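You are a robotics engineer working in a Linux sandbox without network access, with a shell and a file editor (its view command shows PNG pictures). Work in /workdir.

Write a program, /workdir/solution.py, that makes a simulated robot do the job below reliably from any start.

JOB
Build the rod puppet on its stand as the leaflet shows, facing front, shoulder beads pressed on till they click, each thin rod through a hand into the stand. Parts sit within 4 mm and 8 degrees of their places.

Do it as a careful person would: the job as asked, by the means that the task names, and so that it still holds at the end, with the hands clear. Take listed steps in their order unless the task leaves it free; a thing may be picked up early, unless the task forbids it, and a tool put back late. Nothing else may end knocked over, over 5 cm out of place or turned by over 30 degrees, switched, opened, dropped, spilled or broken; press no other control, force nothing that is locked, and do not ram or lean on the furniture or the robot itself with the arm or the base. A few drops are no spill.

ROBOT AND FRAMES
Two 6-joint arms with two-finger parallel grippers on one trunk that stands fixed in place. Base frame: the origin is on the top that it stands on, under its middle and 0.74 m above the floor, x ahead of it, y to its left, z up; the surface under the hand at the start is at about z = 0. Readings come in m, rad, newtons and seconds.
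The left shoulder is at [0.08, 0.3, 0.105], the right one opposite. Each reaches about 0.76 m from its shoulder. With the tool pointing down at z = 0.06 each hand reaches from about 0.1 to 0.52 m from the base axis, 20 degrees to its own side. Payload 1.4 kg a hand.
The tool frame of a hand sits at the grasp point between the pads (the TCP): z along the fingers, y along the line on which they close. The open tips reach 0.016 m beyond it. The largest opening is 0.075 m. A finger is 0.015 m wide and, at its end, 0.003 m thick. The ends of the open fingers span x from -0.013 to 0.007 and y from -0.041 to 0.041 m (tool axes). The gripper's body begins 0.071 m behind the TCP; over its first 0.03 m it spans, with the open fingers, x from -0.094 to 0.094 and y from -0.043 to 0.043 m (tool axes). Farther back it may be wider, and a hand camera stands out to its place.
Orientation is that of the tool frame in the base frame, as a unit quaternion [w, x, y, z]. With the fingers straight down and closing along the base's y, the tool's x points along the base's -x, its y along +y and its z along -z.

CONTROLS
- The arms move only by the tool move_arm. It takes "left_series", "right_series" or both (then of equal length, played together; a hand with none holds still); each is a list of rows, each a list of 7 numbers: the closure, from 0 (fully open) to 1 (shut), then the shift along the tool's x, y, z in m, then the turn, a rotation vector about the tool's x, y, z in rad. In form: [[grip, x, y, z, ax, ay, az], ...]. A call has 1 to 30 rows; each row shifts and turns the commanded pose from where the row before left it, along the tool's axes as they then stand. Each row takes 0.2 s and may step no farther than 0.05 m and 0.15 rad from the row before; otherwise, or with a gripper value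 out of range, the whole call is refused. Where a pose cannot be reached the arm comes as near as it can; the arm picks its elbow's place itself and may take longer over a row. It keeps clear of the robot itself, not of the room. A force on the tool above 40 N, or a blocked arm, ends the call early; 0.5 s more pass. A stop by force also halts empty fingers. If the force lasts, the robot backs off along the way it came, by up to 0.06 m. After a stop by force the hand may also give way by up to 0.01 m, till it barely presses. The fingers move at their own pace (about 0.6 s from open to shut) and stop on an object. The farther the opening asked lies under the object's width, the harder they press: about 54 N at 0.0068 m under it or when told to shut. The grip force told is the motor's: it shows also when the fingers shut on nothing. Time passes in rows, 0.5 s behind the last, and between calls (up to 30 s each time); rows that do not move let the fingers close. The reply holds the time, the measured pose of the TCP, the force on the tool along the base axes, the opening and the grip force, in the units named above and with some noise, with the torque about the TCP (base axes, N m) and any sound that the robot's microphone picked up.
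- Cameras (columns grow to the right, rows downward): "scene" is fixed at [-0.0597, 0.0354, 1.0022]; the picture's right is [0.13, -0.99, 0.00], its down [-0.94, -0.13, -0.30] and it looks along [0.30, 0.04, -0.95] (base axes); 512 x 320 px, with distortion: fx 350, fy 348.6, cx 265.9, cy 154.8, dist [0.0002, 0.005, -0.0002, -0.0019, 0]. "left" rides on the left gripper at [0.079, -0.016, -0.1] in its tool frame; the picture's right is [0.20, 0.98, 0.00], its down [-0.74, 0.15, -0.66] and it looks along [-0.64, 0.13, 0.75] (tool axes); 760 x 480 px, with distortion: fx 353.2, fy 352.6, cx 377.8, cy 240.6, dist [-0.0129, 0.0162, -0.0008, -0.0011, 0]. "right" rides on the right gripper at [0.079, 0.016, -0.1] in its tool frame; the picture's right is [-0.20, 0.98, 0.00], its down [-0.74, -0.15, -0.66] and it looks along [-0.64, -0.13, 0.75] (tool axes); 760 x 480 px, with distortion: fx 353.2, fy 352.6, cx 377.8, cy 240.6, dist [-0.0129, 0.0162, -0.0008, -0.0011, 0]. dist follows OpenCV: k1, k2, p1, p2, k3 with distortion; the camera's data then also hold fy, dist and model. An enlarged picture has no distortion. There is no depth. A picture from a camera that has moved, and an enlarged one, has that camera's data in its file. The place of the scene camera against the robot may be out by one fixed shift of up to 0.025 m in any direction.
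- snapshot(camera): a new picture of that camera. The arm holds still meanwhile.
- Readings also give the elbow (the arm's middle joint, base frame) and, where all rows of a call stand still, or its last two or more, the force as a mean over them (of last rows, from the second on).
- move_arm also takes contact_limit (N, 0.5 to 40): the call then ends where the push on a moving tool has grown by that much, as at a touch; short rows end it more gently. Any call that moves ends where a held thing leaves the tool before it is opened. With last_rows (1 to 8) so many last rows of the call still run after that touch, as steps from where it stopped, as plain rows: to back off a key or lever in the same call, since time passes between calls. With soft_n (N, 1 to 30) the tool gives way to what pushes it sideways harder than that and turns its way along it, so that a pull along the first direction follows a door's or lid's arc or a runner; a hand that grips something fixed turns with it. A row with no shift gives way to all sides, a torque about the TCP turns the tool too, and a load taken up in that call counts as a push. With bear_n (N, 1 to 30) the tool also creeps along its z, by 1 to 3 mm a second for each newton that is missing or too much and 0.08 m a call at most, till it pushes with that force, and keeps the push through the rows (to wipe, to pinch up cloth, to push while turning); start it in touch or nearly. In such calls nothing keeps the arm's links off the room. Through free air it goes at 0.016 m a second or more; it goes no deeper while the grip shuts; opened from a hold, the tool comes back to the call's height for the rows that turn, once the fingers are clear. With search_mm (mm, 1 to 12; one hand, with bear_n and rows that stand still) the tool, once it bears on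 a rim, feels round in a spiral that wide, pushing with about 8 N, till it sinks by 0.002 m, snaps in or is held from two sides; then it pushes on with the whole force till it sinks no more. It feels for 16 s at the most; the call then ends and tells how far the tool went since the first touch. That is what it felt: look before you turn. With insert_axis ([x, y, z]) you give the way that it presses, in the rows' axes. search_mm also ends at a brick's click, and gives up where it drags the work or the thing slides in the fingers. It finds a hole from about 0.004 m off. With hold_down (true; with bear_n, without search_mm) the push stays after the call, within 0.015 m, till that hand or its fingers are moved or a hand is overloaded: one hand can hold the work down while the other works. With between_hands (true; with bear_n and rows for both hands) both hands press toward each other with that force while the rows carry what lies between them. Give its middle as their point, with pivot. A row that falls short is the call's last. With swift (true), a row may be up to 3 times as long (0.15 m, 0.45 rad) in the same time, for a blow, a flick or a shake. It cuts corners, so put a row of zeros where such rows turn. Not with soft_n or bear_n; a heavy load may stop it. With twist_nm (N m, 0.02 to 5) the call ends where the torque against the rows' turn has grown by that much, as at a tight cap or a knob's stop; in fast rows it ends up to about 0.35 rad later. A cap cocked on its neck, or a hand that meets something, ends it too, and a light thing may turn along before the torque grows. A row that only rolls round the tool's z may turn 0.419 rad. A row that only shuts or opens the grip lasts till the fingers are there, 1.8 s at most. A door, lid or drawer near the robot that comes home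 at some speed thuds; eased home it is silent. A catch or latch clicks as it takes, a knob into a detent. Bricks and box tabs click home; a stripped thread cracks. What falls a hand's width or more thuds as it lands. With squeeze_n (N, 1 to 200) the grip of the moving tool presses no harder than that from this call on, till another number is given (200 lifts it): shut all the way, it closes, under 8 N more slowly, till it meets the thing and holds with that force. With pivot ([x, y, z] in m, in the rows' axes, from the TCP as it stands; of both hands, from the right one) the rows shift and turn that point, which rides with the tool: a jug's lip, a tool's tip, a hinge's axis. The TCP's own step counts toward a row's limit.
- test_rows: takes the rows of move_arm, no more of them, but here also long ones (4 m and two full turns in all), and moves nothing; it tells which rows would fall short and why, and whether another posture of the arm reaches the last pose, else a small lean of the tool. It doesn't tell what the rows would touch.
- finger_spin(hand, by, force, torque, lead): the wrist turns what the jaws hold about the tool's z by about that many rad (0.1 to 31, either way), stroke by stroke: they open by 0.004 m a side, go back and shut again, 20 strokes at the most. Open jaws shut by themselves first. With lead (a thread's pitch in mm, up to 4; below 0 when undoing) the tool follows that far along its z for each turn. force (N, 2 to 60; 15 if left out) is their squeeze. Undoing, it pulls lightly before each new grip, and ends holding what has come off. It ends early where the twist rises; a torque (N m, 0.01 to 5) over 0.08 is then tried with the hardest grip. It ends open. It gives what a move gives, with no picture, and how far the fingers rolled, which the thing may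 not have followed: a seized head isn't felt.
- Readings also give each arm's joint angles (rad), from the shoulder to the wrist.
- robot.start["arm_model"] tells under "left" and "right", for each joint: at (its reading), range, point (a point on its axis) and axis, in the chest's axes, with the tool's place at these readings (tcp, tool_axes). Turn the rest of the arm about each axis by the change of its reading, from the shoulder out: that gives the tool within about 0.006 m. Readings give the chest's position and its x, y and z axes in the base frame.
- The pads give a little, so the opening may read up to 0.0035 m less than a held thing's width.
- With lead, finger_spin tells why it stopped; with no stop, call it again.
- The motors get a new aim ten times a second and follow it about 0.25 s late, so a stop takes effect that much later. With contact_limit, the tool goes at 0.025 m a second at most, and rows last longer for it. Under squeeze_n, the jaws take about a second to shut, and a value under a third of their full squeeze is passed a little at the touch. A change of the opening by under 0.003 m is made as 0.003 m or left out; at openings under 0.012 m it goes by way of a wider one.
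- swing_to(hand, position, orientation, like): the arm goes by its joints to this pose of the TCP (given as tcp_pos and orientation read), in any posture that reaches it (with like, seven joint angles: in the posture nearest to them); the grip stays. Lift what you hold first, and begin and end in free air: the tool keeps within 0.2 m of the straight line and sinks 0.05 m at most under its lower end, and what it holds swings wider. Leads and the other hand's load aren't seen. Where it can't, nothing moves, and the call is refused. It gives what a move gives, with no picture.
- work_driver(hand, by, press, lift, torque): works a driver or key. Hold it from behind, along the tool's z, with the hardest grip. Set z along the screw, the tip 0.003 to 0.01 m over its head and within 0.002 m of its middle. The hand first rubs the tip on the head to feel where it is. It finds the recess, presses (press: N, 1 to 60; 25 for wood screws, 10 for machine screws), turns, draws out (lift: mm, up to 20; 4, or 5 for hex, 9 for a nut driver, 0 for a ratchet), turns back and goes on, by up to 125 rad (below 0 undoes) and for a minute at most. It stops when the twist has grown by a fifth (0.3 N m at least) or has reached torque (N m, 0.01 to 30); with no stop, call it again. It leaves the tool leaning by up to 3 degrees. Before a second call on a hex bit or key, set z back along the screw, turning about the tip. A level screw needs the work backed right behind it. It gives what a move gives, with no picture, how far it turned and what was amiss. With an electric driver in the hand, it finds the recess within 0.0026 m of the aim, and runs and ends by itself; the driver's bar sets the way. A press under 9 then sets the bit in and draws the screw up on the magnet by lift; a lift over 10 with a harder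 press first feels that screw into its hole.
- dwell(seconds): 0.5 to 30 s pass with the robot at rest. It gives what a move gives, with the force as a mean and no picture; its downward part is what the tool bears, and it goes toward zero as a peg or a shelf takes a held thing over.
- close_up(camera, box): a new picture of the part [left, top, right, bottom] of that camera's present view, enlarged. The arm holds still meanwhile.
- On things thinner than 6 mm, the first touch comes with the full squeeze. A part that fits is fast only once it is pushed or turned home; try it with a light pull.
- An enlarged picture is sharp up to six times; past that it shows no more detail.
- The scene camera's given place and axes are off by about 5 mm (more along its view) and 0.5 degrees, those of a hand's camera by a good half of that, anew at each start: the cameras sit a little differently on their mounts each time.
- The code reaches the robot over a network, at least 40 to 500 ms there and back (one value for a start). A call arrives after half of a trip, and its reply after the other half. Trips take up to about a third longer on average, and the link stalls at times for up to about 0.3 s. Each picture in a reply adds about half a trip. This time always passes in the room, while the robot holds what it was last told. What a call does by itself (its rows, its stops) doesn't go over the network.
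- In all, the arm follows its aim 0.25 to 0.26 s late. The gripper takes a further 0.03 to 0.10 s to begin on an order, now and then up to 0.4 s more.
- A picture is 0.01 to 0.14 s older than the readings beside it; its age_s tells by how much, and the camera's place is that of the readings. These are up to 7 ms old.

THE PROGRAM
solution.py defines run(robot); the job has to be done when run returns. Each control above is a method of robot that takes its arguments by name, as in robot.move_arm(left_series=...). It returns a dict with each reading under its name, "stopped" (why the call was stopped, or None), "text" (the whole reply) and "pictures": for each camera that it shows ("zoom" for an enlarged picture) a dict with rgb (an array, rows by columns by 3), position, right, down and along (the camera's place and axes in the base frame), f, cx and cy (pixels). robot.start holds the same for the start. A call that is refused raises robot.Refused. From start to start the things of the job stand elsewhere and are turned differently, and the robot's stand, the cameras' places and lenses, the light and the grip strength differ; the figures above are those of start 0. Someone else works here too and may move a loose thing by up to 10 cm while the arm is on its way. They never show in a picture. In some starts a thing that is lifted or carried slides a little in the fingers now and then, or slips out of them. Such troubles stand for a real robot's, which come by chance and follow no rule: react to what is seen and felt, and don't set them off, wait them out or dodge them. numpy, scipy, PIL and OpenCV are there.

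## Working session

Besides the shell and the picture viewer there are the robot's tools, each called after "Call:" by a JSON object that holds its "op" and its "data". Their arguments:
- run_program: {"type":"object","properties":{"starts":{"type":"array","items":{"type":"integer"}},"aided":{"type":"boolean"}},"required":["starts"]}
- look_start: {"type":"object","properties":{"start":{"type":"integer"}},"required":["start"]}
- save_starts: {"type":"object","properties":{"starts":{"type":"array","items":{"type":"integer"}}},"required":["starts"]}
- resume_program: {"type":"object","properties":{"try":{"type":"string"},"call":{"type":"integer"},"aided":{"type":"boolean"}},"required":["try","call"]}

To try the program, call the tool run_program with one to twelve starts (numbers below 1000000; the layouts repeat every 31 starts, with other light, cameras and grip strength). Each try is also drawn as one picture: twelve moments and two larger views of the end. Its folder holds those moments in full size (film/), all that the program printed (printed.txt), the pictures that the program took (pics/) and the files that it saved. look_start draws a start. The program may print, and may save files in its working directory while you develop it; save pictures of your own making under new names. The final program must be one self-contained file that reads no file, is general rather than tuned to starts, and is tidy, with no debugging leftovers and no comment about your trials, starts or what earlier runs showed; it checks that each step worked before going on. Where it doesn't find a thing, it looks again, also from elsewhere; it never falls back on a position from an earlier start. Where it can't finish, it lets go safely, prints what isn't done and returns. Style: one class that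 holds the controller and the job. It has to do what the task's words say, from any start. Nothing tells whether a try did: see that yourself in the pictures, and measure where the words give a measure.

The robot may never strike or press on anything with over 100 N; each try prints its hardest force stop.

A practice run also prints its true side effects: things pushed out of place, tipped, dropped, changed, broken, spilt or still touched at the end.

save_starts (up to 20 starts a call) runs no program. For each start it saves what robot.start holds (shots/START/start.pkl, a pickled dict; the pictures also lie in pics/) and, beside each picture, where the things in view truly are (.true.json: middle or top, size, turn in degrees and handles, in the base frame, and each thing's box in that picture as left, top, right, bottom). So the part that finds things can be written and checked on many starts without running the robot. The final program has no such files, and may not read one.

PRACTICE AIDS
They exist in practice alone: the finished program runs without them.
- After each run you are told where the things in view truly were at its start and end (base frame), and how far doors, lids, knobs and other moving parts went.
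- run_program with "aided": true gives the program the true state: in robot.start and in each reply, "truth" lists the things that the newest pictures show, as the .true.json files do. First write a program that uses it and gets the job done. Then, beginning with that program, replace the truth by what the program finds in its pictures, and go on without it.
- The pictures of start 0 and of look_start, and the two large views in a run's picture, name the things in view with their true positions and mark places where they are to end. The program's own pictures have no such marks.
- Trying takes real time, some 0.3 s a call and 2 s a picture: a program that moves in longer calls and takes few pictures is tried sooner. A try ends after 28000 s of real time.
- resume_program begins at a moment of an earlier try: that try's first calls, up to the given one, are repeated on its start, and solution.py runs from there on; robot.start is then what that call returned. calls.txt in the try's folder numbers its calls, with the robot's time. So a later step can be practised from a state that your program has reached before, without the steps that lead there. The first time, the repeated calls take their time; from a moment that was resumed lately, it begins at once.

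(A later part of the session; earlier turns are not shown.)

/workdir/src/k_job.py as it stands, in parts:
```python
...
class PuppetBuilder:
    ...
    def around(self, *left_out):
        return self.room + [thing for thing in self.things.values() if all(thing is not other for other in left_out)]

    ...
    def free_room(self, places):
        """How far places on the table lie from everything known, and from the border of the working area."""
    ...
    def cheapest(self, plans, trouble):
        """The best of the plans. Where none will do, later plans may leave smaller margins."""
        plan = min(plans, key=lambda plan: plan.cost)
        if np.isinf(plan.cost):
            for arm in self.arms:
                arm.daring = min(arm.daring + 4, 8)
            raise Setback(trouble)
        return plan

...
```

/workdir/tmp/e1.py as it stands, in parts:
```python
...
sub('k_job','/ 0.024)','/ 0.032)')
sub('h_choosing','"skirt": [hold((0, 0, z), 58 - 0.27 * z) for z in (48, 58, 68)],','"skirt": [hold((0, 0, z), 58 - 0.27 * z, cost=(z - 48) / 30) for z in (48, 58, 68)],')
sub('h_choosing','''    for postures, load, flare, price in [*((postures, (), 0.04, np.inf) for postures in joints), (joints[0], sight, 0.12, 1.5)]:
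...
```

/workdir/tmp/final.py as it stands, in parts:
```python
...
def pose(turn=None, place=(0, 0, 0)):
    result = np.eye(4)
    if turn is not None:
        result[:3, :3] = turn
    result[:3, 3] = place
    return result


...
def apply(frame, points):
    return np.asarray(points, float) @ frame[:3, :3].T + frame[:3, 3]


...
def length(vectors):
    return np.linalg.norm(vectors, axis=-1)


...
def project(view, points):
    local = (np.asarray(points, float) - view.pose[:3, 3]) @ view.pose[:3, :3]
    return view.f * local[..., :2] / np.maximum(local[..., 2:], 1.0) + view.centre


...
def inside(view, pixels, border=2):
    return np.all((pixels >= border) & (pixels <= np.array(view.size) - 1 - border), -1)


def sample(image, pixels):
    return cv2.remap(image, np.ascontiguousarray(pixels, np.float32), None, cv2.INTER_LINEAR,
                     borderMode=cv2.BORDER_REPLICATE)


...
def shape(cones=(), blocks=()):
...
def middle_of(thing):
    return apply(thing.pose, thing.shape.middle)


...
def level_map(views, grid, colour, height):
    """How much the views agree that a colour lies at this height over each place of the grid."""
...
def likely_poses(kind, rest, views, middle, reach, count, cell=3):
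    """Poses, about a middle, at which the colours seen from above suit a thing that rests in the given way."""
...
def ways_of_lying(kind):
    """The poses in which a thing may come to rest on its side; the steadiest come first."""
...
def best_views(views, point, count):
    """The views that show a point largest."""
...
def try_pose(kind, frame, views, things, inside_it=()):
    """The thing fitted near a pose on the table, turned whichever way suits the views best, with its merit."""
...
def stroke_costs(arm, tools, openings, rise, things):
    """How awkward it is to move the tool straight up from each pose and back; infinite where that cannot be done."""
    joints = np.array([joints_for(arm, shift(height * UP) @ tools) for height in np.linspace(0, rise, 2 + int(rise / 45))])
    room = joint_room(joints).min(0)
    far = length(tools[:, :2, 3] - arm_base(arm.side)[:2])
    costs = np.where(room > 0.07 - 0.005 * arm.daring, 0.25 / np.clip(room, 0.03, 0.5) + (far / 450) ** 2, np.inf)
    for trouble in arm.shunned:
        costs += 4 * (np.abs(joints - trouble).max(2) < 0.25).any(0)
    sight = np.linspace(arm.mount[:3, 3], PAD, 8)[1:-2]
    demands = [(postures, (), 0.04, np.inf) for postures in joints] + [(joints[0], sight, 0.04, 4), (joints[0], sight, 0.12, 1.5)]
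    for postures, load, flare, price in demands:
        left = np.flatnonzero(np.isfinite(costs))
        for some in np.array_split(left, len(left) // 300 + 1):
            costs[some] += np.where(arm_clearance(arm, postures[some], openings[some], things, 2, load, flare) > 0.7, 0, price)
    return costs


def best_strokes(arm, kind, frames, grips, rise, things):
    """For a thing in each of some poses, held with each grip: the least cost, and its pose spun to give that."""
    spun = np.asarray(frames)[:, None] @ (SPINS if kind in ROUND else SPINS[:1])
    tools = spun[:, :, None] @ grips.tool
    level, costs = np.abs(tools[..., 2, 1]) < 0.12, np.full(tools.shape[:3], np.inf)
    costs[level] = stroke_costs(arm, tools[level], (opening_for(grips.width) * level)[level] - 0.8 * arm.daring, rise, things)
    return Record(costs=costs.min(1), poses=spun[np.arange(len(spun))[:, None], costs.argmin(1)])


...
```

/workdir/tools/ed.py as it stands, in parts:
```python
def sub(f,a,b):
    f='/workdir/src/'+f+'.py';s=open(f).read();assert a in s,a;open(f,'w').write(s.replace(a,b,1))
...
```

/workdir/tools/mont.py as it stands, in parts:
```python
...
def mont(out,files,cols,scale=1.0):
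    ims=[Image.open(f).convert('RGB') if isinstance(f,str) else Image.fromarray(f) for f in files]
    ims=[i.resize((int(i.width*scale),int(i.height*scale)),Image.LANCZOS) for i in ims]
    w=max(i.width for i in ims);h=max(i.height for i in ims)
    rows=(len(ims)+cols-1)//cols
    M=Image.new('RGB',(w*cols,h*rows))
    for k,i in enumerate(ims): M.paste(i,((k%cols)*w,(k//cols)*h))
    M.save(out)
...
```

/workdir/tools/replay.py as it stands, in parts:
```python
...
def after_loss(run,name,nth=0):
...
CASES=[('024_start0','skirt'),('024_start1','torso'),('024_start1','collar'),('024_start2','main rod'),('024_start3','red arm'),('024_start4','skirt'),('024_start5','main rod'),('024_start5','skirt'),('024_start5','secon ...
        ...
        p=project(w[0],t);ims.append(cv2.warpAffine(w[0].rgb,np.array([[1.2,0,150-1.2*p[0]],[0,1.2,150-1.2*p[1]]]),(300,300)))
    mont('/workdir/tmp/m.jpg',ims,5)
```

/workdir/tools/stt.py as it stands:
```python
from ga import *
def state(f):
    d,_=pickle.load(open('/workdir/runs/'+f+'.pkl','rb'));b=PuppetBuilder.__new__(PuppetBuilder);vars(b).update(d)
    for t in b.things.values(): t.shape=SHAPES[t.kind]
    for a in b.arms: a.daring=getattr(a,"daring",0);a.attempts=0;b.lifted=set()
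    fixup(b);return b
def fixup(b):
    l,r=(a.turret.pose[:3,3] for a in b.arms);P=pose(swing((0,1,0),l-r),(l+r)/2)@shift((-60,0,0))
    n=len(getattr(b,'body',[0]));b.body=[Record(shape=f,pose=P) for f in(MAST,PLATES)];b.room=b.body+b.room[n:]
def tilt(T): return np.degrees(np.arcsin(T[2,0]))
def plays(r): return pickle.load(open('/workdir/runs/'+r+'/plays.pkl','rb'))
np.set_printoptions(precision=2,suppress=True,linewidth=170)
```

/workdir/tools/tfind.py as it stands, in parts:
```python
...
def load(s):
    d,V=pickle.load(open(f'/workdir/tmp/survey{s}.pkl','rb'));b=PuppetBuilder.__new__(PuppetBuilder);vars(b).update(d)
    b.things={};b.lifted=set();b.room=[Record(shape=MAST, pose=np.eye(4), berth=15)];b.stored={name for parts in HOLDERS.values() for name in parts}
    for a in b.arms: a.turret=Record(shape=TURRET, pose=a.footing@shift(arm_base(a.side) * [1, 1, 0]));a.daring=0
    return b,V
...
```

```bash
cd /workdir; cat src/d_table.py; cat tools/dev.py; cat tools/st.sh tools/build.sh; cat tmp/resume.txt
```

```text
# ---------------------------------------------------------------- the table's grain as a map

MAP_LOW, MAP_SIZE = np.array([-250, -850]), np.array([1150, 1700])


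def table_colour(views):
    """The logarithm of the table's colour in one camera: the commonest reddish brown that it sees."""
    pixels = np.concatenate([view.rgb[::6, ::6].reshape(-1, 3) for view in views]).astype(float) + 8
    redness = np.log(pixels[:, 0] / pixels[:, 1])
    reddish = np.percentile(redness, 92)
    return np.log(np.median(pixels[np.abs(redness - reddish + 0.04) < 0.09], 0)).astype(np.float32)


def pixel_grid(view, step):
    return np.stack(np.meshgrid(*(np.arange(step / 2 - 0.5, size, step) for size in view.size)), -1)


def likeness(view, pixels, colour):
    return LIKENESS[colour, tone_cells(tones(view, pixels))]


def table_grain(view, steepness):
    """The grain of the bare table in a view, seen from straight above at one cell to the mm, and where it is valid."""
    grid = pixel_grid(view, 4)
    tone, lines = tones(view, grid), sight_lines(view, grid)
    bare = (np.abs(tone[..., :2]) < 0.14).all(-1) & (np.abs(tone[..., 2] + 0.3) < 0.9) & (lines[..., 2] < -steepness)
    bare = ndimage.median_filter(bare, 3)
    if bare.sum() < 50:
        return None
    cells = np.clip(on_level(view, grid[bare])[:, :2] - MAP_LOW, 0, MAP_SIZE).astype(int)
    low, size = cells.min(0), np.ptp(cells, axis=0)
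    if size.min() < 40:
        return None
    lens = np.array([[view.f, 0, view.centre[0]], [0, view.f, view.centre[1]], [0, 0, 1]])
    warp = lens @ invert(view.pose)[:3] @ np.c_[[0, 1, 0, 0], [1, 0, 0, 0], [*(low + MAP_LOW), 0, 1]]
    level, valid = (cv2.warpPerspective(image, warp, tuple(size[::-1].tolist()), flags=cv2.WARP_INVERSE_MAP | cv2.INTER_LINEAR)
                    for image in (np.log(view.rgb[..., 1] + np.float32(8)), cv2.resize(bare.astype(np.float32), view.size)))
    valid = (valid > 0.8).astype(np.float32)
    fine, coarse = (cv2.GaussianBlur(level * valid, (0, 0), s) / (cv2.GaussianBlur(valid, (0, 0), s) + 1e-6) for s in (0.8, 5))
    return Record(grain=np.clip(fine - coarse, -0.08, 0.08) * valid, valid=valid > 0, low=low,
                  window=tuple(slice(a, a + n) for a, n in zip(low, size)))


def extend_map(chart, view, steepness):
    seen = table_grain(view, steepness)
    if seen:
        np.copyto(chart[seen.window], seen.grain, where=chart[seen.window] == 0)


def match_grain(view, chart, reach, half=16):
    """Pixels of the view and the places on the map whose grain they show."""
    seen, pixels, places = table_grain(view, 0.36), [], []
    if not seen:
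        return np.zeros((0, 2)), np.zeros((0, 3))
    whole = cv2.blur((seen.valid & (chart[seen.window] != 0)).astype(np.float32), (2 * half + 1,) * 2,
                     borderType=cv2.BORDER_CONSTANT) > 0.98
    cells = np.unique((on_level(view, pixel_grid(view, 36 if reach > 10 else 22)).reshape(-1, 3)[:, :2] - MAP_LOW) // 14, axis=0)
    cells = 14 * cells.astype(int)
    wide = half + reach
    cells = cells[np.all((cells >= np.maximum(seen.low, wide)) & (cells < np.minimum(seen.low + whole.shape, MAP_SIZE - wide)), 1)]
    for cell in cells[whole[tuple((cells - seen.low).T)]]:
        (i, j), (k, m) = cell, cell - seen.low
        scores = cv2.matchTemplate(chart[i - wide:i + wide + 1, j - wide:j + wide + 1],
                                   seen.grain[k - half:k + half + 1, m - half:m + half + 1], cv2.TM_CCOEFF_NORMED)
        a, b = np.unravel_index(scores.argmax(), scores.shape)
        top = scores[max(a - 1, 0):a + 2, max(b - 1, 0):b + 2]
        if top.shape != (3, 3) or top[1, 1] < 0.55:
            continue
        mixed = (top[0, 2] + top[2, 0] - top[0, 0] - top[2, 2]) / 4
        bend = np.array([[2 * top[1, 1] - top[0, 1] - top[2, 1], mixed], [mixed, 2 * top[1, 1] - top[1, 0] - top[1, 2]]])
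        if np.linalg.eigvalsh(bend)[0] > 0.01:
            between = np.linalg.solve(bend, [top[2, 1] - top[0, 1], top[1, 2] - top[1, 0]]) / 2
            pixels.append(project(view, [*(cell + MAP_LOW), 0]))
            places.append([*(cell + MAP_LOW + (a, b) - reach + between), 0])
    return np.reshape(pixels, (-1, 2)), np.reshape(places, (-1, 3))


def solve_view(view, prior, spread):
    """Sets a view's pose, and its doubt, from its matches with the map. Gives the matches' errors in pixels."""
    def errors(step):
        view.pose = prior @ from_step(step)
        return (project(view, view.places) - view.pixels).ravel()

    step, belief = to_step(invert(prior) @ view.pose), np.linalg.inv(doubt_of(spread, 0.3 * spread))
    for width in (8, 3, 1.2, 0.7, 0.7):
        gaps = errors(step)
        slopes = np.array([errors(step + 1e-5 * unit_step) - gaps for unit_step in np.eye(6)]) / 1e-5
        weighted = slopes * np.repeat(1 / (1 + (length(gaps.reshape(-1, 2)) / width) ** 2) ** 2, 2) / 0.4 ** 2
        view.doubt = np.linalg.inv(belief + weighted @ slopes.T)
        step = step - view.doubt @ (belief @ step + weighted @ gaps)
    return errors(step).reshape(-1, 2)


def locate_view(view, chart, reaches):
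    """Corrects the pose of a hand camera's view by the table's grain. Tells whether that worked."""
    prior = view.pose
    for reach in reaches:
        view.pixels, view.places = match_grain(view, chart, reach)
        if len(view.pixels) >= 8:
            flat = on_level(view, view.pixels)[:, :2]
            agreed = cv2.findHomography(flat, view.places[:, :2], cv2.RANSAC, 0.7 + reach / 25)[1][:, 0] > 0
            view.pixels, view.places = view.pixels[agreed], view.places[agreed]
        if len(view.pixels) >= 8 and reach > 10:
            start = view.pose
            def errors(step):
                view.pose = start @ from_step(step)
                return np.r_[(project(view, view.places) - view.pixels).ravel(), step[:3] / 10]
            errors(least_squares(errors, np.zeros(6)).x)
        if len(view.pixels) < 8 or (length(solve_view(view, prior, reaches[0] / 5)) < 0.8 + reach / 25).sum() < 8:
            view.pose = prior
            return False
    return True
"""dev harness: log.txt, fit overlays (ov/), state pickles per step (state_<step>.pkl) for resume (tmp/resume.txt = path of state)"""
import os
os.environ['OPENBLAS_NUM_THREADS']='1'
from dv import overlay
from ga import *
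import traceback
from judge import judge
cv2.setNumThreads(1)
S=Record(calls=0,t=0,n=0,reply=None,steps=0,plays=[],truths=[])
def log(*a):
    with open('log.txt','a') as f: print('%4d %4.0f'%(S.calls,S.t),*a,file=f)
def v(x,p=1): return '('+' '.join('%.*f'%(p,a) for a in np.ravel(x))+')'
class Spy:
    def __init__(s,r): s.r=r;s.start=r.start;s.Refused=r.Refused
    def __getattr__(s,n):
        def call(**k):
            try: r=getattr(s.r,n)(**k)
            except s.Refused as e: log('REFUSED',n,str(e)[:200]);raise
            S.calls+=1;S.t=r.get('t',S.t)
            if 'left_opening' in r: S.reply=r
            if r.get('truth'): S.truths.append((S.calls,n,r['truth']))
            if r.get('stopped'): log('STOPPED',r['stopped'])
            for l in r['text'].split('\n'):
                if any(w in l.lower() for w in('heard','short','clear of')): log('TEXT',l[:200])
            return r
        return call
def wrap(name,before=None,after=None):
    f=getattr(PuppetBuilder,name,None)
    if not f: return
    def g(b,*a,**k):
        if before: before(b,*a,**k)
        try: r=f(b,*a,**k)
        except Setback as e:
            if not hasattr(e,'seen'): e.seen=1;log('SETBACK',name,type(e).__name__,e)
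            raise
        if after: after(r,b,*a,**k)
        return r
    setattr(PuppetBuilder,name,g)
def force(arm): return v(S.reply[arm.side+'_contact_force'],0)
def ov(b,tag,things,views):
    os.makedirs('ov',exist_ok=True);ims=[]
    for w in views:
        im=(255*(w.rgb/255)**.8).astype(np.uint8)
        for t,c in zip(things[::-1],((0,255,255),(255,0,255),(0,255,0))):
            for p in project(w,visible_edges(t,w,[o for o in b.around()+w.robot if o is not t]).points): cv2.circle(im,(int(p[0]*16),int(p[1]*16)),16,c,-1,cv2.LINE_AA,4)
        ims.append(im[:,120:640] if im.shape[1]>700 else im)
    if ims: mont('ov/%04d_%s.jpg'%(S.calls,tag),ims,len(ims))
_fit=G['fit']
def fit2(m,views,things):
    p=[t.pose for t in m];dd=[t.doubt for t in m];_fit(m,views,things)
    if S.steps and m:
        os.makedirs('fits',exist_ok=True)
        V=[Record(**{**vars(w),'order':0,'sighting':0,'rgb':cv2.imencode('.jpg',w.rgb[...,::-1],[cv2.IMWRITE_JPEG_QUALITY,97,cv2.IMWRITE_JPEG_SAMPLING_FACTOR,cv2.IMWRITE_JPEG_SAMPLING_FACTOR_444])[1]}) for w in views]
        f='fits/%04d_%s.pkl'%(S.calls,m[-1].kind.replace(' ',''))
        if not os.path.exists(f): pickle.dump((m,V,things,list(zip(p,dd))),open(f,'wb'))
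        log('  fit',''.join(w.camera[0] for w in views),*['%s s%d/%d d%s r%s'%(t.kind,100*t.support,t.shown,v(t.pose[:3,3]-q[:3,3]),v(np.degrees(Rotation.from_matrix(t.pose[:3,:3]@q[:3,:3].T).as_rotvec()))) for t,q in zip(m,p)]);ov(S.b,m[-1].kind.replace(' ',''),m,views)
G['fit']=fit2
def save(b,name):
    S.steps+=1
    r=b.robot;b.robot=None;f='state_%s.pkl'%name.replace(' ','_');pickle.dump((vars(b),S.calls),open(f+'2'*os.path.exists(f),'wb'));b.robot=r;log('=== STEP',name,'cpu %.0f'%time.process_time())
def pl(p,b,n): log('plan',n,p.arm.side,'tilt %d w%d cost %.1f at%s'%(np.degrees(np.arcsin(p.grip.tool[2,0])),p.grip.width,p.cost,v(p.start[:3,3],0)),'spot'+v(p.spot[:2,3],0) if getattr(p,'spot',None) is not None else '','turn %s %.0f'%(p.turn.name,np.degrees(p.turn.heading-yaw_of(b.things[p.turn.name].pose))) if p.turn else '')
wrap('persist',lambda b,f,*a:f.__name__=='g' or save(b,f.__name__[0]+' '+(a or ['end'])[0]));wrap('forget',lambda b,t:log('FORGET',t.kind));wrap('plan',None,pl);wrap('plan_turn',None,pl)
wrap('find',None,lambda r,b,n,*a,**k:log('find',n,n in b.things,r and ('%.2f'%r.merit,v(r.pose[:3,3],0))))
wrap('explore',None,lambda r,b,V,h:log('explore',len(h),[(w.camera,getattr(w,'located',0)) for w in r]))
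wrap('carry',None,lambda r,b,arm,f,h,*a,**k:log('  carry %.1f'%h,v(upright(0,0,yaw_of(f))[:3,:3]@r),'F',force(arm),'op %.1f'%arm.opening))
wrap('pick',None,lambda r,b,p:log('picked op %.1f'%p.arm.opening,'off',v(apply(p.arm.grip@p.grip.tool,PAD)-PAD)))
wrap('measure',None,lambda r,b,arm,par,m,*a:log(' measured',v(arm.held.pose[:3,3]-r[:3,3]),'tilt',v(np.degrees(arm.held.pose[:2,2])),v(np.degrees(r[:2,2]))))
def hm(r,b,n):
    o=invert(b.seat_of(n))@b.things[n].pose
    log('home',n,'top',v(o[:2,2]*115),'h %.1f'%o[2,3],'' if STEPS[n].kind in ROUND else 'yaw %.1f'%np.degrees(yaw_of(o)),'| yaws',*['%.0f'%np.degrees(yaw_of(invert(b.things['stand'].pose)@b.things[k].pose)) for k in('torso','red arm','blue arm','head') if k in b.built],'| true',report(b))
wrap('check_seat',None,hm);wrap('is_in',None,lambda r,*a:log('is_in',r));wrap('press',None,lambda r,*a:log('press',r))
def report(b,full=False):
    if not S.truths: return ''
    return judge(S.truths,full)
_al=G['align']
def al(view,*a):
    p=view.pose;_al(view,*a)
    if length((view.pose-p)[:3,3])>6: log('  align',view.camera,v((view.pose-p)[:3,3]))
G['align']=al
wrap('let_go',lambda b,*a:log('let go'))
_cm=G['chest_mark']
def cm(*a):
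    r=_cm(*a);log('chest %.2f'%r);return r
G['chest_mark']=cm
_play=PuppetBuilder.play
def play2(b,arm,P,*a,**k):
    q0,c0=arm.joints,arm.command
    try: return _play(b,arm,P,*a,**k)
    finally:
        r=S.reply;S.plays.append(dict(call=S.calls,side=arm.side,q0=q0,c0=c0,P=np.array(P),q=arm.joints,F=r[arm.side+'_contact_force'],T=r[arm.side+'_ft_torque'],raw=r[arm.side+'_joint angles'],by=[f.name for f in traceback.extract_stack() if f.filename=='src'],held=arm.held and arm.held.kind,text=r['text'],other=b.other(arm).joints))
PuppetBuilder.play=play2
del run
def run(robot):
    r=Spy(robot)
    try:
        if robot.start.get('t',99)>1:
            w=open('/workdir/tmp/resume.txt').read().split();k=os.getcwd().split('start')[1].split('_')[0]
            d,S.calls=pickle.load(open('/workdir/runs/'+[x for x in w if x.split('/')[0].split('start')[1].split('_')[0]==k][0],'rb'))
            b=S.b=PuppetBuilder.__new__(PuppetBuilder);vars(b).update(d);b.robot=r
            for t in b.things.values(): t.shape=SHAPES[t.kind]
            for a in b.arms: a.daring=getattr(a,"daring",0);a.attempts=0;b.lifted=set()
            b.take_readings(r.dwell(seconds=0.5))
        else:
            b=S.b=PuppetBuilder(r)
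            if not os.path.exists('/workdir/tmp/exp.py'): b.look_around()
        if os.path.exists('/workdir/tmp/exp.py'): exec(open('/workdir/tmp/exp.py').read(),{**globals(),'b':b});return
        b.build();b.clear_hands();r.snapshot(camera='scene');print('done');log('END',report(b,True))
    except Exception as e:
        log('ERROR',[(f.name,f.lineno) for f in traceback.extract_tb(e.__traceback__) if f.filename=="src"],repr(e));print(b.built[-1:],repr(e))
    pickle.dump(S.plays,open('plays.pkl','wb'));pickle.dump(S.truths,open('truths.pkl','wb'))
#!/bin/bash
# st.sh NNN : measures per step and setbacks
for d in $(ls -dv /workdir/runs/$1_start*); do [ -f $d/log.txt ] || continue; echo -n "${d##*start}: "; awk '/=== STEP/{if(n)printf "%s%d%s ",n,c,(p>1||(p&&!c)?"p"p:"");n=($5=="s"?"f":"")substr($6,1,3)(($6=="first"||$6=="second")?substr($7,1,1):"");sub("fir","1",n);sub("sec","2",n);c=0;p=0}/measured/{c++}/picked/{p++}END{printf "%s%d p%d\n",n,c,p}' $d/log.txt; grep -E "SETBACK|FORGET|ERROR|REFUSED|STOPPED|TEXT|SHUN" $d/log.txt | grep -v "heard: snap" | cut -c1-4,10-${3:-130} | head -${2:-8}; done
#!/bin/bash
# build.sh [out]: concatenates src into one file
python - "${1:-/workdir/tmp/final.py}" <<'P'
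import glob,sys
open(sys.argv[1],'w').write('\n\n'.join(open(f).read().strip('\n')+'\n' for f in sorted(glob.glob('/workdir/src/*.py'))))
P
011_start0/state_first_bead.pkl
```

```bash
cd /workdir; ls runs | grep 024; tools/st.sh 024 6 200 | tail -50; grep -h -E "STOPPED|TEXT" runs/024_start{16,17,22,23}/log.txt | grep -v heard | cut -c1-260 | head -20
```

```text
024_start0
024_start1
024_start115
024_start16
024_start2
024_start23
024_start3
024_start4
024_start5
024_start53
024_start84
 600 FORGET collar
 618 SETBACK plan Setback no arm can take the collar
 619 SETBACK plan Setback no arm can take the collar
 620 SETBACK plan Setback no arm can take the collar
 621 SETBACK plan Setback no arm can take the collar
2: mai0 p1
  70 FORGET main rod
  85 SETBACK plan Setback no arm can take the main rod
  86 SETBACK plan Setback no arm can take the main rod
  87 SETBACK plan Setback no arm can take the main rod
  88 SETBACK plan Setback no arm can take the main rod
  90 SETBACK plan Setback no arm can take the main rod
3: mai2 ski2 sas2 tor2 red0 p1
 183 SETBACK pick Missing the sash is not where it was
 183 FORGET sash
 311 FORGET red arm
 330 SETBACK plan Setback no arm can take the red arm
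 331 SETBACK plan Setback no arm can take the red arm
 332 SETBACK plan Setback no arm can take the red arm
4: mai2 ski1 p1
 147 STOPPED stopped in row 8 (left hand): the held thing left the tool; the commanded pose is now the measured one
 148 FORGET skirt
 167 SETBACK plan Setback no arm can take the skirt
 168 SETBACK plan Setback no arm can take the skirt
 169 SETBACK plan Setback no arm can take the skirt
 170 SETBACK plan Setback no arm can take the skirt
5: mai2p2 ski2 sas2 tor4 red2 blu2 1b3 2b3 ftor0 col2 hea2 cro2p2 ftor0 1t6p2 2t0 p1
  77 FORGET main rod
 152 SETBACK pick Missing the skirt is not where it was
 152 FORGET skirt
 653 TEXT left hand out of reach, approached as far as the arm can: row 6 (row 6: the arm would meet the robot's body; short by 0.008 m and 0.035 rad)
 847 FORGET thin rod
 865 SETBACK plan Setback no arm can take the second thin rod
16: mai2 ski5 sas2 tor2p2 red2 blu2 1b3 2b2 ftor0 col0 p0
  51 TEXT right hand out of reach, approached as far as the arm can: row 1 (row 1: the arm would meet the robot's body; short by 0.024 m and 0.052 rad)
 300 SETBACK pick Missing the torso is not where it was
 300 FORGET torso
 552 SETBACK pick NoWay the right arm finds no clear way
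 557 TEXT right hand out of reach, approached as far as the arm can: row 15 (row 15: the arm would meet the robot's body; short by 0.032 m and 0.087 rad)
 557 SETBACK pick Setback the right arm was stopped
23: mai2 ski2p2 sas3 tor2p2 red2p2 blu3 1b2 2b3 ftor0p1 col2 hea0 p0
 136 SETBACK measure Setback the main rod is not seen
 140 SETBACK measure Setback the main rod is not seen
 144 SETBACK measure Setback the main rod is not seen
 642 TEXT left hand out of reach, approached as far as the arm can: row 19 (row 19: the arm would meet the robot's body; short by 0.025 m and 0.105 rad)
 642 SETBACK pick Setback the left arm was stopped
 650 TEXT left hand out of reach, approached as far as the arm can: row 6 (row 6: the arm would meet the robot's body; short by 0.023 m and 0.087 rad)
53: 0 p0
84: 0 p0
115: 0 p0
  51  119 TEXT right hand out of reach, approached as far as the arm can: row 1 (row 1: the arm would meet the robot's body; short by 0.024 m and 0.052 rad)
 557 1098 TEXT right hand out of reach, approached as far as the arm can: row 15 (row 15: the arm would meet the robot's body; short by 0.032 m and 0.087 rad)
 565 1138 TEXT right hand out of reach, approached as far as the arm can: row 11 (row 11: the arm would meet the robot's body; short by 0.023 m and 0.07 rad)
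 573 1177 TEXT right hand out of reach, approached as far as the arm can: row 10 (row 10: the arm would meet the robot's body; short by 0.025 m and 0.07 rad)
 581 1219 TEXT right hand out of reach, approached as far as the arm can: row 11 (row 11: the arm would meet the robot's body; short by 0.025 m and 0.07 rad)
 589 1258 TEXT right hand out of reach, approached as far as the arm can: row 11 (row 11: the arm would meet the robot's body; short by 0.023 m and 0.07 rad)
 597 1294 TEXT right hand out of reach, approached as far as the arm can: row 4 (row 4: the arm would meet the robot's body; short by 0.028 m and 0.087 rad)
 605 1329 TEXT right hand out of reach, approached as far as the arm can: row 4 (row 4: the arm would meet the robot's body; short by 0.027 m and 0.087 rad)
 613 1365 TEXT right hand out of reach, approached as far as the arm can: row 4 (row 4: the arm would meet the robot's body; short by 0.027 m and 0.087 rad)
 621 1403 TEXT right hand out of reach, approached as far as the arm can: row 11 (row 11: the arm would meet the robot's body; short by 0.024 m and 0.07 rad)
 629 1440 TEXT right hand out of reach, approached as far as the arm can: row 9 (row 9: the arm would meet the robot's body; short by 0.026 m and 0.07 rad)
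 637 1478 TEXT right hand out of reach, approached as far as the arm can: row 10 (row 10: the arm would meet the robot's body; short by 0.027 m and 0.087 rad)
 642 1178 TEXT left hand out of reach, approached as far as the arm can: row 19 (row 19: the arm would meet the robot's body; short by 0.025 m and 0.105 rad)
 650 1209 TEXT left hand out of reach, approached as far as the arm can: row 6 (row 6: the arm would meet the robot's body; short by 0.023 m and 0.087 rad)
 658 1236 TEXT left hand out of reach, approached as far as the arm can: row 6 (row 6: the arm would meet the robot's body; short by 0.017 m and 0.07 rad)
 666 1263 TEXT left hand out of reach, approached as far as the arm can: row 6 (row 6: the arm would meet the robot's body; short by 0.019 m and 0.07 rad)
 674 1291 TEXT left hand out of reach, approached as far as the arm can: row 6 (row 6: the arm would meet the robot's body; short by 0.011 m and 0.035 rad)
 682 1320 TEXT left hand out of reach, approached as far as the arm can: row 6 (row 6: the arm would meet the robot's body; short by 0.019 m and 0.07 rad)
 690 1347 TEXT left hand out of reach, approached as far as the arm can: row 6 (row 6: the arm would meet the robot's body; short by 0.003 m and 0.017 rad)
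 698 1375 TEXT left hand out of reach, approached as far as the arm can: row 6 (row 6: the arm would meet the robot's body; short by 0.026 m and 0.105 rad)grep: runs/024_start17/log.txt: No such file or directory
grep: runs/024_start22/log.txt: No such file or directory
```

```bash
cd /workdir; cat src/f_arm.py; cat tools/ed.py tools/ga.py
```

```text
# ---------------------------------------------------------------- the arms

# Joints, as counted here: azimuth, shoulder, elbow, wrist pitch, wrist yaw, roll.
SIDES = {"left": 1, "right": -1}
JOINT_LOW = np.array([-2.5, -1.53, 0.45, -1.53, -1.53, -2.05])
JOINT_HIGH = np.array([2.5, 2.05, 3.0, 1.53, 1.53, 2.05])
UPPER_ARM, FOREARM, FOREARM_BEND, WRIST = 264.0, 252.24, 0.24017, 74.3
WRIST_TO_TOOL = np.array([44.0, 0.0, 166.0])
STIFFNESS = np.array([80, 80, 80, 10, 10, 10]) * 1e3
FRICTION = np.array([2.8, 8.5, 0.2, 10.2, 9.0, 6.8]) * 1e-3
LOAD_FRICTION = np.array([0, 1.33, 2.5, 6.0, 8.0, 0]) * 1e-3
SAG = np.array([0, 0.5, 0.65, 1.0, 11.0, 0]) * 1e-3
STOPPING_ERROR = np.array([1.4, 1.8, 2.4, 3.0, 2.2, 2.2]) * 1e-3
WIDEST = 75.0
FINGERTIP = np.array([6.5, 1.5, 16.0])
PAD = np.array([1.0, 0.0, 9.0])
# Sections through a finger: z, least x, thickness. Its edge on the camera's side is at x = 7.5.
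FINGER = np.array([(16, -6, 3.4), (-10, -28, 7.2), (-17, -35, 8.5), (-41, -62, 18), (-56, -95, 24), (-68, -95, 24)])


def arm_base(side):
    return np.array([60.0, 300.0 * SIDES[side], 105.0])


def joint_turn(angles, axis, then=(0, 0, 0)):
    """Poses that turn by the angles about x, y or z and then step along the turned axes."""
    frames = np.tile(np.eye(4), (*np.shape(angles), 1, 1))
    i, j = (axis + 1) % 3, (axis + 2) % 3
    frames[..., i, i] = frames[..., j, j] = np.cos(angles)
    frames[..., j, i], frames[..., i, j] = np.sin(angles), -np.sin(angles)
    frames[..., :3, 3] = frames[..., :3, :3] @ np.asarray(then, float)
    return frames


def link_frames(side, joints):
    """Frames at the elbow, at the forearm's end, at the wrist's middle and at the tool."""
    q = np.moveaxis(joints, -1, 0)
    elbow = shift(arm_base(side)) @ joint_turn(q[0], 2, (20, 0, 0)) @ joint_turn(q[1], 1, UPPER_ARM * UP)
    forearm = elbow @ joint_turn(q[2] - FOREARM_BEND, 1, FOREARM * UP)
    wrist = forearm @ joint_turn(q[3] + FOREARM_BEND, 1, WRIST * UP)
    return elbow, forearm, wrist, wrist @ joint_turn(-q[4], 0) @ joint_turn(q[5], 2, WRIST_TO_TOOL)


def solve_joints(side, tools):
    """The joint angles for tool poses; not a number where they are out of reach."""
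    wrist = tools[..., :3, 3] - tools[..., :3, :3] @ WRIST_TO_TOOL - arm_base(side)
    azimuth = np.arctan2(wrist[..., 1], wrist[..., 0])
    turn = joint_turn(-azimuth, 2) @ tools
    slant = np.arctan2(turn[..., 0, 2], turn[..., 2, 2]) % (2 * np.pi)
    out, up = length(wrist[..., :2]) - 20 - WRIST * np.sin(slant), wrist[..., 2] - WRIST * np.cos(slant)
    with np.errstate(invalid="ignore"):
        bend = np.arccos((out ** 2 + up ** 2 - UPPER_ARM ** 2 - FOREARM ** 2) / (2 * UPPER_ARM * FOREARM))
    shoulder = np.arctan2(out, up) - np.arctan2(FOREARM * np.sin(bend), UPPER_ARM + FOREARM * np.cos(bend))
    return np.stack([azimuth, shoulder, bend + FOREARM_BEND, slant - shoulder - bend - FOREARM_BEND,
                     np.arcsin(np.clip(turn[..., 1, 2], -1, 1)), np.arctan2(turn[..., 1, 0], turn[..., 1, 1])], -1)


def joint_room(joints):
    """How far the tightest joint is from its limit."""
    return np.nan_to_num(np.minimum(joints - JOINT_LOW, JOINT_HIGH - joints), nan=-1).min(-1)


def tool_at(arm, joints):
    """Where the tool truly is, on the table's map, when the joints read so."""
    return arm.footing @ link_frames(arm.side, joints + arm.offsets)[3]


def joints_for(arm, tools):
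    return solve_joints(arm.side, invert(arm.footing) @ tools) - arm.offsets


def point_slopes(arm, joints, point):
    """How a point of the tool shifts and turns, along the map's axes, as each joint turns: a column to a joint."""
    frames = tool_at(arm, joints + 1e-5 * np.eye(7, 6)) @ shift(point)
    turns = Rotation.from_matrix(frames[:6, :3, :3] @ frames[6, :3, :3].T).as_rotvec()
    return np.c_[frames[:6, :3, 3] - frames[6, :3, 3], turns].T / 1e-5


def joint_lags(arm, joints):
    """How far each joint's command must lead it: in the mean, and more than that in the direction of its motion."""
    frames = link_frames(arm.side, joints + 1e-5 * np.eye(7, 6))
    energy = 2 * frames[0][:, 2, 3] + frames[1][:, 2, 3] + 1.3 * (frames[3] @ [-40, 0, -120, 1])[:, 2]
    load = (energy[6] - energy[:6]) * 1e3
    return arm.bias - SAG * load, FRICTION + LOAD_FRICTION * np.abs(load)


def sparing_change(arm, change, point):
    """A change of the joints that does much the same for a point of the tool, but leaves some of them stuck."""
    slopes = point_slopes(arm, arm.joints + change, point) * np.c_[[1, 1, 0.5, 60, 60, 40]]
    sets = np.array(list(itertools.product([0, 1], repeat=6)))
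    options = np.linalg.pinv(slopes * sets[:, None]) @ slopes @ change
    errors = length((options - change) @ slopes.T) ** 2 + sets @ (length(slopes.T) * STOPPING_ERROR) ** 2
    return options[errors.argmin()]


def calibrate(arm):
    """Fits an arm's footing, joint offsets and camera mount to its located views. Gives the weighted errors."""
    spread = np.r_[15, 15, 4, np.full(3, 0.02), np.full(6, 0.05), np.full(3, arm.mount_spread), np.full(3, 0.006)]
    joints, unseen, weights = (np.array(column) for column in zip(*(
        (s.joints, invert(s.pose), np.linalg.cholesky(np.linalg.inv(s.doubt + doubt_of(0.4, 0.12))).T) for s in arm.sightings)))

    def errors(values):
        arm.calibration, actual, foot = values, values * spread, shift(arm_base(arm.side) * [1, 1, 0])
        arm.footing = foot @ from_step(actual[:6]) @ invert(foot)
        arm.offsets, arm.mount = actual[6:12], arm.given_mount @ from_step(actual[12:])
        gaps = unseen @ tool_at(arm, joints) @ arm.mount
        gaps = np.c_[gaps[:, :3, 3], Rotation.from_matrix(gaps[:, :3, :3]).as_rotvec()]
        return np.r_[(weights @ gaps[..., None]).ravel(), values]

    return errors(least_squares(errors, arm.calibration, loss="soft_l1", f_scale=2, ftol=1e-4).x)


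def find_fingertips(views, mount, opening):
    """The camera's mount, shifted so that the open fingers' tips lie where its views show them, or None."""
    view = Record(**{**vars(views[0]), "pose": mount})
    tips = np.array([(FINGERTIP + [0, opening / 2, 0]) * [1, side, 1] for side in (-1, 1)])
    found = []
    for tip in tips:
        ahead = unit(project(view, tip) - project(view, tip - 10 * UP))
        steps = np.arange(-40, 40, 0.25)
        grid = project(view, tip) + steps[:, None, None] * ahead + steps[:, None] * ahead[::-1] * [1, -1]
        redness = np.percentile([sample(v.rgb, grid).astype(float) @ [1, 0, -1] for v in views], 75, axis=0)
        blobs = ndimage.label(redness < (np.percentile(redness[:40], 8) + np.median(redness[-100:])) / 2)[0]
        rows, columns = np.nonzero(blobs == 1 + np.bincount(blobs[0], minlength=2)[1:].argmax())
        if not len(rows):
            return None
        found.append(grid[rows.max(), int(round(columns[rows > rows.max() - 10].mean()))])

    def errors(offset):
        view.pose = shift(offset) @ mount
        return (project(view, tips) - found).ravel()

    result = least_squares(errors, np.zeros(3))
    return shift(result.x) @ mount if np.abs(result.fun).max() < 2.5 and length(result.x) < 14 else None
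def sub(f,a,b):
    f='/workdir/src/'+f+'.py';s=open(f).read();assert a in s,a;open(f,'w').write(s.replace(a,b,1))
def redef(f,text):
    "replace the def (method or function) of the same name by the text"
    import re
    f='/workdir/src/'+f+'.py';s=open(f).read();text=text.strip('\n')+'\n'
    ind,name=re.search(r'^( *)def (\w+)\(',text,re.M).groups()
    m=re.search(r'^%sdef %s\(.*\n(?:\n*%s +\S.*\n)*'%(ind,name,ind),s,re.M);assert m,name
    open(f,'w').write(s[:m.start()]+text+s[m.end():])
from ds import *
import glob,os,time
G=load_src([os.path.basename(f)[:-3] for f in sorted(glob.glob('/workdir/src/*.py'))]);globals().update({k:v for k,v in G.items() if k[:2]!='__'})
np.set_printoptions(precision=2,suppress=True,linewidth=160)
```

```bash
cd /workdir; tools/st.sh 023 4 170 | head -70; for k in 17 22; do grep -E "plan (first|second) bead|find .* bead" runs/023_start$k/log.txt | head -8; done
```

```text
16: 0 p0
  50 ERROR [('look_around', 2311), ('face_torso', 1732)] ValueError('attempt to get argmax of an empty sequence')
17: mai4 ski3 sas2 tor2p2 red3 blu2 1b2p2 2b2 ftor0p1 col2 hea2 cro2 ftor0 1t4 2t4 1t0 2t0 hea0 cro0 p0
 423 SETBACK plan Setback no arm can take the first bead
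18: mai3 ski2 sas2 tor2 red3 blu2 1b2 2b2 ftor0 col2 hea2p2 cro2 ftor0 1t4 2t4 1t0 2t0 hea0 cro0 p0
19: mai2 ski2 sas2p2 tor3 red2 blu3p2 1b2 2b2 ftor0 col2 hea2 cro2 ftor0 1t4 2t4 1t0p1 2t0 hea0 cro0 1t0p4 2t0 hea0 cro0 1t0p2 2t0 hea0 cro0 p0
20: mai2 ski2 sas2 tor2 red2 blu2 1b2p2 2b2 ftor0 col2 hea2p2 cro2 ftor0 1t4 2t4p2 1t0 2t0p2 hea0 cro0 1t0 2t0p1 hea0 cro0 1t0 2t0p2 hea0 cro0 p0
21: mai2 ski2 sas2 tor2 red5 blu3p2 1b2 2b2 ftor0p1 col2 hea2 cro2 ftor0 1t4 2t5 1t0p1 2t0 hea0 cro0 1t0 2t0 hea0 cro0 p0
22: mai2 ski2 sas2 tor3 red2 blu2 1b0 p0
 339 SETBACK plan Setback no arm can take the first bead
 340 SETBACK plan Setback no arm can take the first bead
 344 TEXT right hand out of reach, approached as far as the arm can: row 11 (row 11: the arm would meet the robot's body; short by 0.012 m and 0.052 rad)
 344 SETBACK pick Setback the right arm was stopped
23: mai2 ski2p2 sas0 p0
 128 SETBACK measure Setback the main rod is not seen
 132 SETBACK measure Setback the main rod is not seen
 136 SETBACK measure Setback the main rod is not seen
 226 SETBACK pick Missing the sash is not where it was
24: mai2 ski2 sas2 tor2p2 red2 blu2 1b8 2b5 ftor0 col2 hea2p2 cro2 ftor0 1t4 2t5 1t0p1 2t0 hea0 cro0 1t0 2t0 hea0 cro0 p0
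 467 STOPPED stopped in row 2 (right hand): the arm was blocked (hand on something outside); the commanded pose is now the measured one
 477 STOPPED stopped in row 2 (right hand): the arm was blocked (hand on something outside); the commanded pose is now the measured one
25: mai2 ski5 sas2 tor2 red2 blu2p2 1b4 2b2 ftor0p1 col2 hea2 cro2 ftor0 1t4 2t4 1t0 2t0 hea0 cro0 p0
26: mai3 ski1 sas2 tor2 red3 blu2 1b3 2b2 ftor0 col2 hea4p2 cro2 ftor0 1t5p2 2t5 1t0p1 2t0 hea0 cro0 1t0 2t0 hea0 cro0 p0
  46   68 find first bead True ('0.33', '(125 -277 -0)')
  46   68 find second bead True ('0.26', '(260 -352 -0)')
 424  694 plan first bead right tilt 24 w14 cost 12.4 at(125 -277 -0) spot(128 -4) 
 453  741 plan first bead left tilt -29 w14 cost 5.2 at(127 -5 0)  
 499  808 plan second bead right tilt -35 w14 cost 5.8 at(260 -352 -0)  
  39   67 find first bead True ('0.53', '(147 -387 -0)')
  39   67 find second bead True ('0.40', '(217 -460 -0)')
 341  572 plan first bead right tilt 0 w14 cost 11.2 at(147 -387 -0) spot(193 -141) 
 347  594 plan first bead right tilt 12 w14 cost 11.5 at(147 -387 -0) spot(179 -112) 
 353  607 plan first bead right tilt 0 w14 cost 15.2 at(147 -387 -0) spot(188 -138) 
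 359  620 plan first bead right tilt 12 w14 cost 15.4 at(147 -387 -0) spot(127 -114) 
 365  634 plan first bead right tilt 0 w14 cost 19.2 at(147 -387 -0) spot(184 -171) 
 370  647 plan first bead right tilt 12 w14 cost 19.5 at(147 -387 -0) spot(187 -134) 
```

```bash
cd /workdir/tools; cp -r ../src ../tmp/src_024; mv ../tmp/exp.py ../tmp/exp_faults.py; python - <<'P'
from ed import *
sub('k_job','arm.daring = min(arm.daring + 4, 8)','arm.daring = min(arm.daring + 4, 12)')
sub('h_choosing','room > 0.07 - 0.005 * arm.daring','room > 0.07 - 0.004 * arm.daring')
sub('h_choosing','- 0.8 * arm.daring','- 0.6 * arm.daring')
sub('h_choosing','costs += 4 * (np.abs(joints - trouble).max(2) < 0.25).any(0)','costs += np.fmax(6 - 16 * np.abs(joints - trouble).max(2).min(0), 0)')
P
cat > ../tmp/a.py <<'P'
import sys;sys.path.insert(0,'/workdir/tools')
from replay import *
out=[]
for r,n in CASES:
    b,V,old,T=after_loss(r,n);t=min(T,key=lambda t:length(t[:2]-old.pose[:2,3]))
    b.robot=None;out.append((r,n,vars(b),V,old,t))
    print(r,n,old.pose[:3,3].round(),t,len(V),n in b.lifted)
    kind=STEPS[n].kind;del b.things[n];others=b.around()
    for i,rest in enumerate([np.eye(4)]+ways_of_lying(kind)):
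        fr=likely_poses(kind,rest,V,TABLE_MIDDLE,TABLE_REACH,60);M=np.array([apply(f,SHAPES[kind].middle)[:2] for f in fr]).reshape(-1,2)
        if not len(M): print('  none');continue
        ok=b.free_room(M)>5;d=length(M[ok]-t[:2]);fr=[f for f,o in zip(fr,ok) if o];k=d.argmin()
        x=try_pose(kind,fr[k],V,others)
        print('  rest',i,'n',len(fr),'rank',k,'d %.0f'%d[k],'merit %.2f sup %.2f shown %d'%(x.merit,x.support,x.shown),'after d %.0f'%length(middle_of(x)[:2]-t[:2]),'| first',['%.2f'%try_pose(kind,f,V,others).merit for f in fr[:4]],flush=True)
pickle.dump(out,open('/workdir/tmp/cases.pkl','wb'))
P
OPENBLAS_NUM_THREADS=1 python ../tmp/a.py
```

```text
024_start0 skirt [ 69. 130.  87.] (60.0, 160.0, 20.0) 15 True
  rest 0 n 28 rank 21 d 99 merit 0.06 sup 0.09 shown 144 after d 98 | first ['0.13', '0.08', '0.07', '0.14']
  rest 1 n 27 rank 17 d 42 merit 0.13 sup 0.20 shown 260 after d 36 | first ['0.16', '0.20', '0.21', '0.19']
024_start1 torso [216. -15.  73.] (210.0, -10.0, 10.0) 13 True
  rest 0 n 13 rank 0 d 7 merit 0.25 sup 0.43 shown 260 after d 6 | first ['0.25', '0.19', '0.03', '0.01']
  rest 1 n 12 rank 1 d 8 merit 0.56 sup 0.74 shown 208 after d 9 | first ['0.57', '0.56', '0.01', '0.03']
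  rest 2 n 12 rank 1 d 8 merit 0.57 sup 0.74 shown 229 after d 9 | first ['0.57', '0.57', '0.01', '0.05']
024_start1 collar [ 332. -192.  234.] (340.0, -180.0, 170.0) 13 True
  rest 0 n 2 rank 0 d 70 merit 0.27 sup 0.50 shown 37 after d 72 | first ['0.27', '0.00']
  rest 1 n 9 rank 8 d 73 merit 0.06 sup 0.40 shown 29 after d 62 | first ['0.00', '0.01', '0.00', '0.02']
024_start2 main rod [ 221. -135.  187.] (230.0, -120.0, 120.0) 10 True
  rest 0 n 27 rank 13 d 44 merit 0.00 sup 0.00 shown 0 after d 44 | first ['0.22', '0.00', '0.00', '0.16']
  rest 1 n 26 rank 17 d 12 merit 0.37 sup 0.48 shown 64 after d 19 | first ['0.31', '0.29', '0.36', '0.24']
024_start3 red arm [281. -28. 135.] (260.0, -20.0, 50.0) 13 True
  rest 0 n 13 rank 8 d 112 merit 0.02 sup 0.25 shown 22 after d 131 | first ['0.00', '0.04', '0.01', '0.07']
  rest 1 n 13 rank 9 d 92 merit 0.06 sup 0.15 shown 156 after d 93 | first ['0.02', '0.20', '0.02', '0.01']
  rest 2 n 15 rank 2 d 142 merit 0.03 sup 0.13 shown 150 after d 144 | first ['0.05', '0.05', '0.03', '0.22']
  rest 3 n 13 rank 9 d 137 merit 0.04 sup 0.14 shown 167 after d 133 | first ['0.06', '0.06', '0.00', '0.04']
  rest 4 n 11 rank 7 d 156 merit 0.06 sup 0.20 shown 166 after d 157 | first ['0.05', '0.19', '0.07', '0.24']
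024_start4 skirt [242. 205. 138.] (190.0, 160.0, 20.0) 14 True
  rest 0 n 36 rank 3 d 69 merit 0.15 sup 0.20 shown 227 after d 63 | first ['0.06', '0.08', '0.06', '0.15']
  rest 1 n 40 rank 38 d 51 merit 0.20 sup 0.24 shown 185 after d 51 | first ['0.13', '0.58', '0.20', '0.22']
024_start5 main rod [ 487. -146.  233.] (480.0, -150.0, 100.0) 13 True
  rest 0 n 42 rank 18 d 67 merit 0.25 sup 0.32 shown 99 after d 63 | first ['0.15', '0.00', '0.08', '0.05']
  rest 1 n 31 rank 21 d 55 merit 0.19 sup 0.29 shown 70 after d 55 | first ['0.17', '0.19', '0.00', '0.00']
024_start5 skirt [211.  89.   0.] (270.0, 130.0, 40.0) 13 False
  rest 0 n 42 rank 5 d 7 merit 0.56 sup 0.63 shown 185 after d 10 | first ['0.19', '0.06', '0.17', '0.16']
  rest 1 n 45 rank 17 d 16 merit 0.17 sup 0.27 shown 260 after d 20 | first ['0.27', '0.11', '0.24', '0.13']
024_start5 second thin rod [158.  49. 152.] (160.0, 70.0, 0.0) 13 True
  rest 0 n 50 rank 13 d 47 merit 0.23 sup 0.26 shown 107 after d 44 | first ['0.21', '0.14', '0.24', '0.12']
  rest 1 n 36 rank 0 d 7 merit 0.55 sup 0.56 shown 112 after d 3 | first ['0.55', '0.09', '0.17', '0.38']
```

```bash
cd /workdir/tools; cat > cases.py <<'P'
from stt import *
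def cases():
    for r,n,d,V,old,t in pickle.load(open('/workdir/tmp/cases.pkl','rb')):
        b=PuppetBuilder.__new__(PuppetBuilder);vars(b).update(d);yield r,n,b,V,old,np.array(t)
P
cat > ../tmp/a.py <<'P'
import sys;sys.path.insert(0,'/workdir/tools')
from cases import *
ims=[]
for r,n,b,V,old,t in cases():
    if n!='skirt': continue
    w=[v for v in best_views(V,t,5)] or [v for v in V if inside(v,project(v,t))];print([(v.camera,project(v,t).round()) for v in w],w[0].f/length(t-w[0].pose[:3,3]))
    grid=t[:2]+np.stack(np.meshgrid(*(np.arange(-150,150,1.) for r in (0,1)),indexing='ij'),-1)
    P=np.dstack([grid,np.full(grid.shape[:2],35)]).astype(np.float32);im=np.zeros((300,300,3),np.uint8)
    for v in V:
        if v.camera=='scene':
            px=project(v,P);m=inside(v,px);im[m]=sample(v.rgb,px)[m]
    ims.append(im)
    for c in (BATIK,TABLE,WOOD): ims.append(np.repeat((255*level_map(V,grid,c,35)).astype(np.uint8)[...,None],3,2))
mont('/workdir/tmp/m.jpg',ims,4)
P
OPENBLAS_NUM_THREADS=1 python ../tmp/a.py
```

```text
[('scene', array([174., 148.]))] 1.2767843419443372
[('scene', array([321.,  39.]))] 1.271912972106037
[('scene', array([155.,  71.]))] 1.211574318181095
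```

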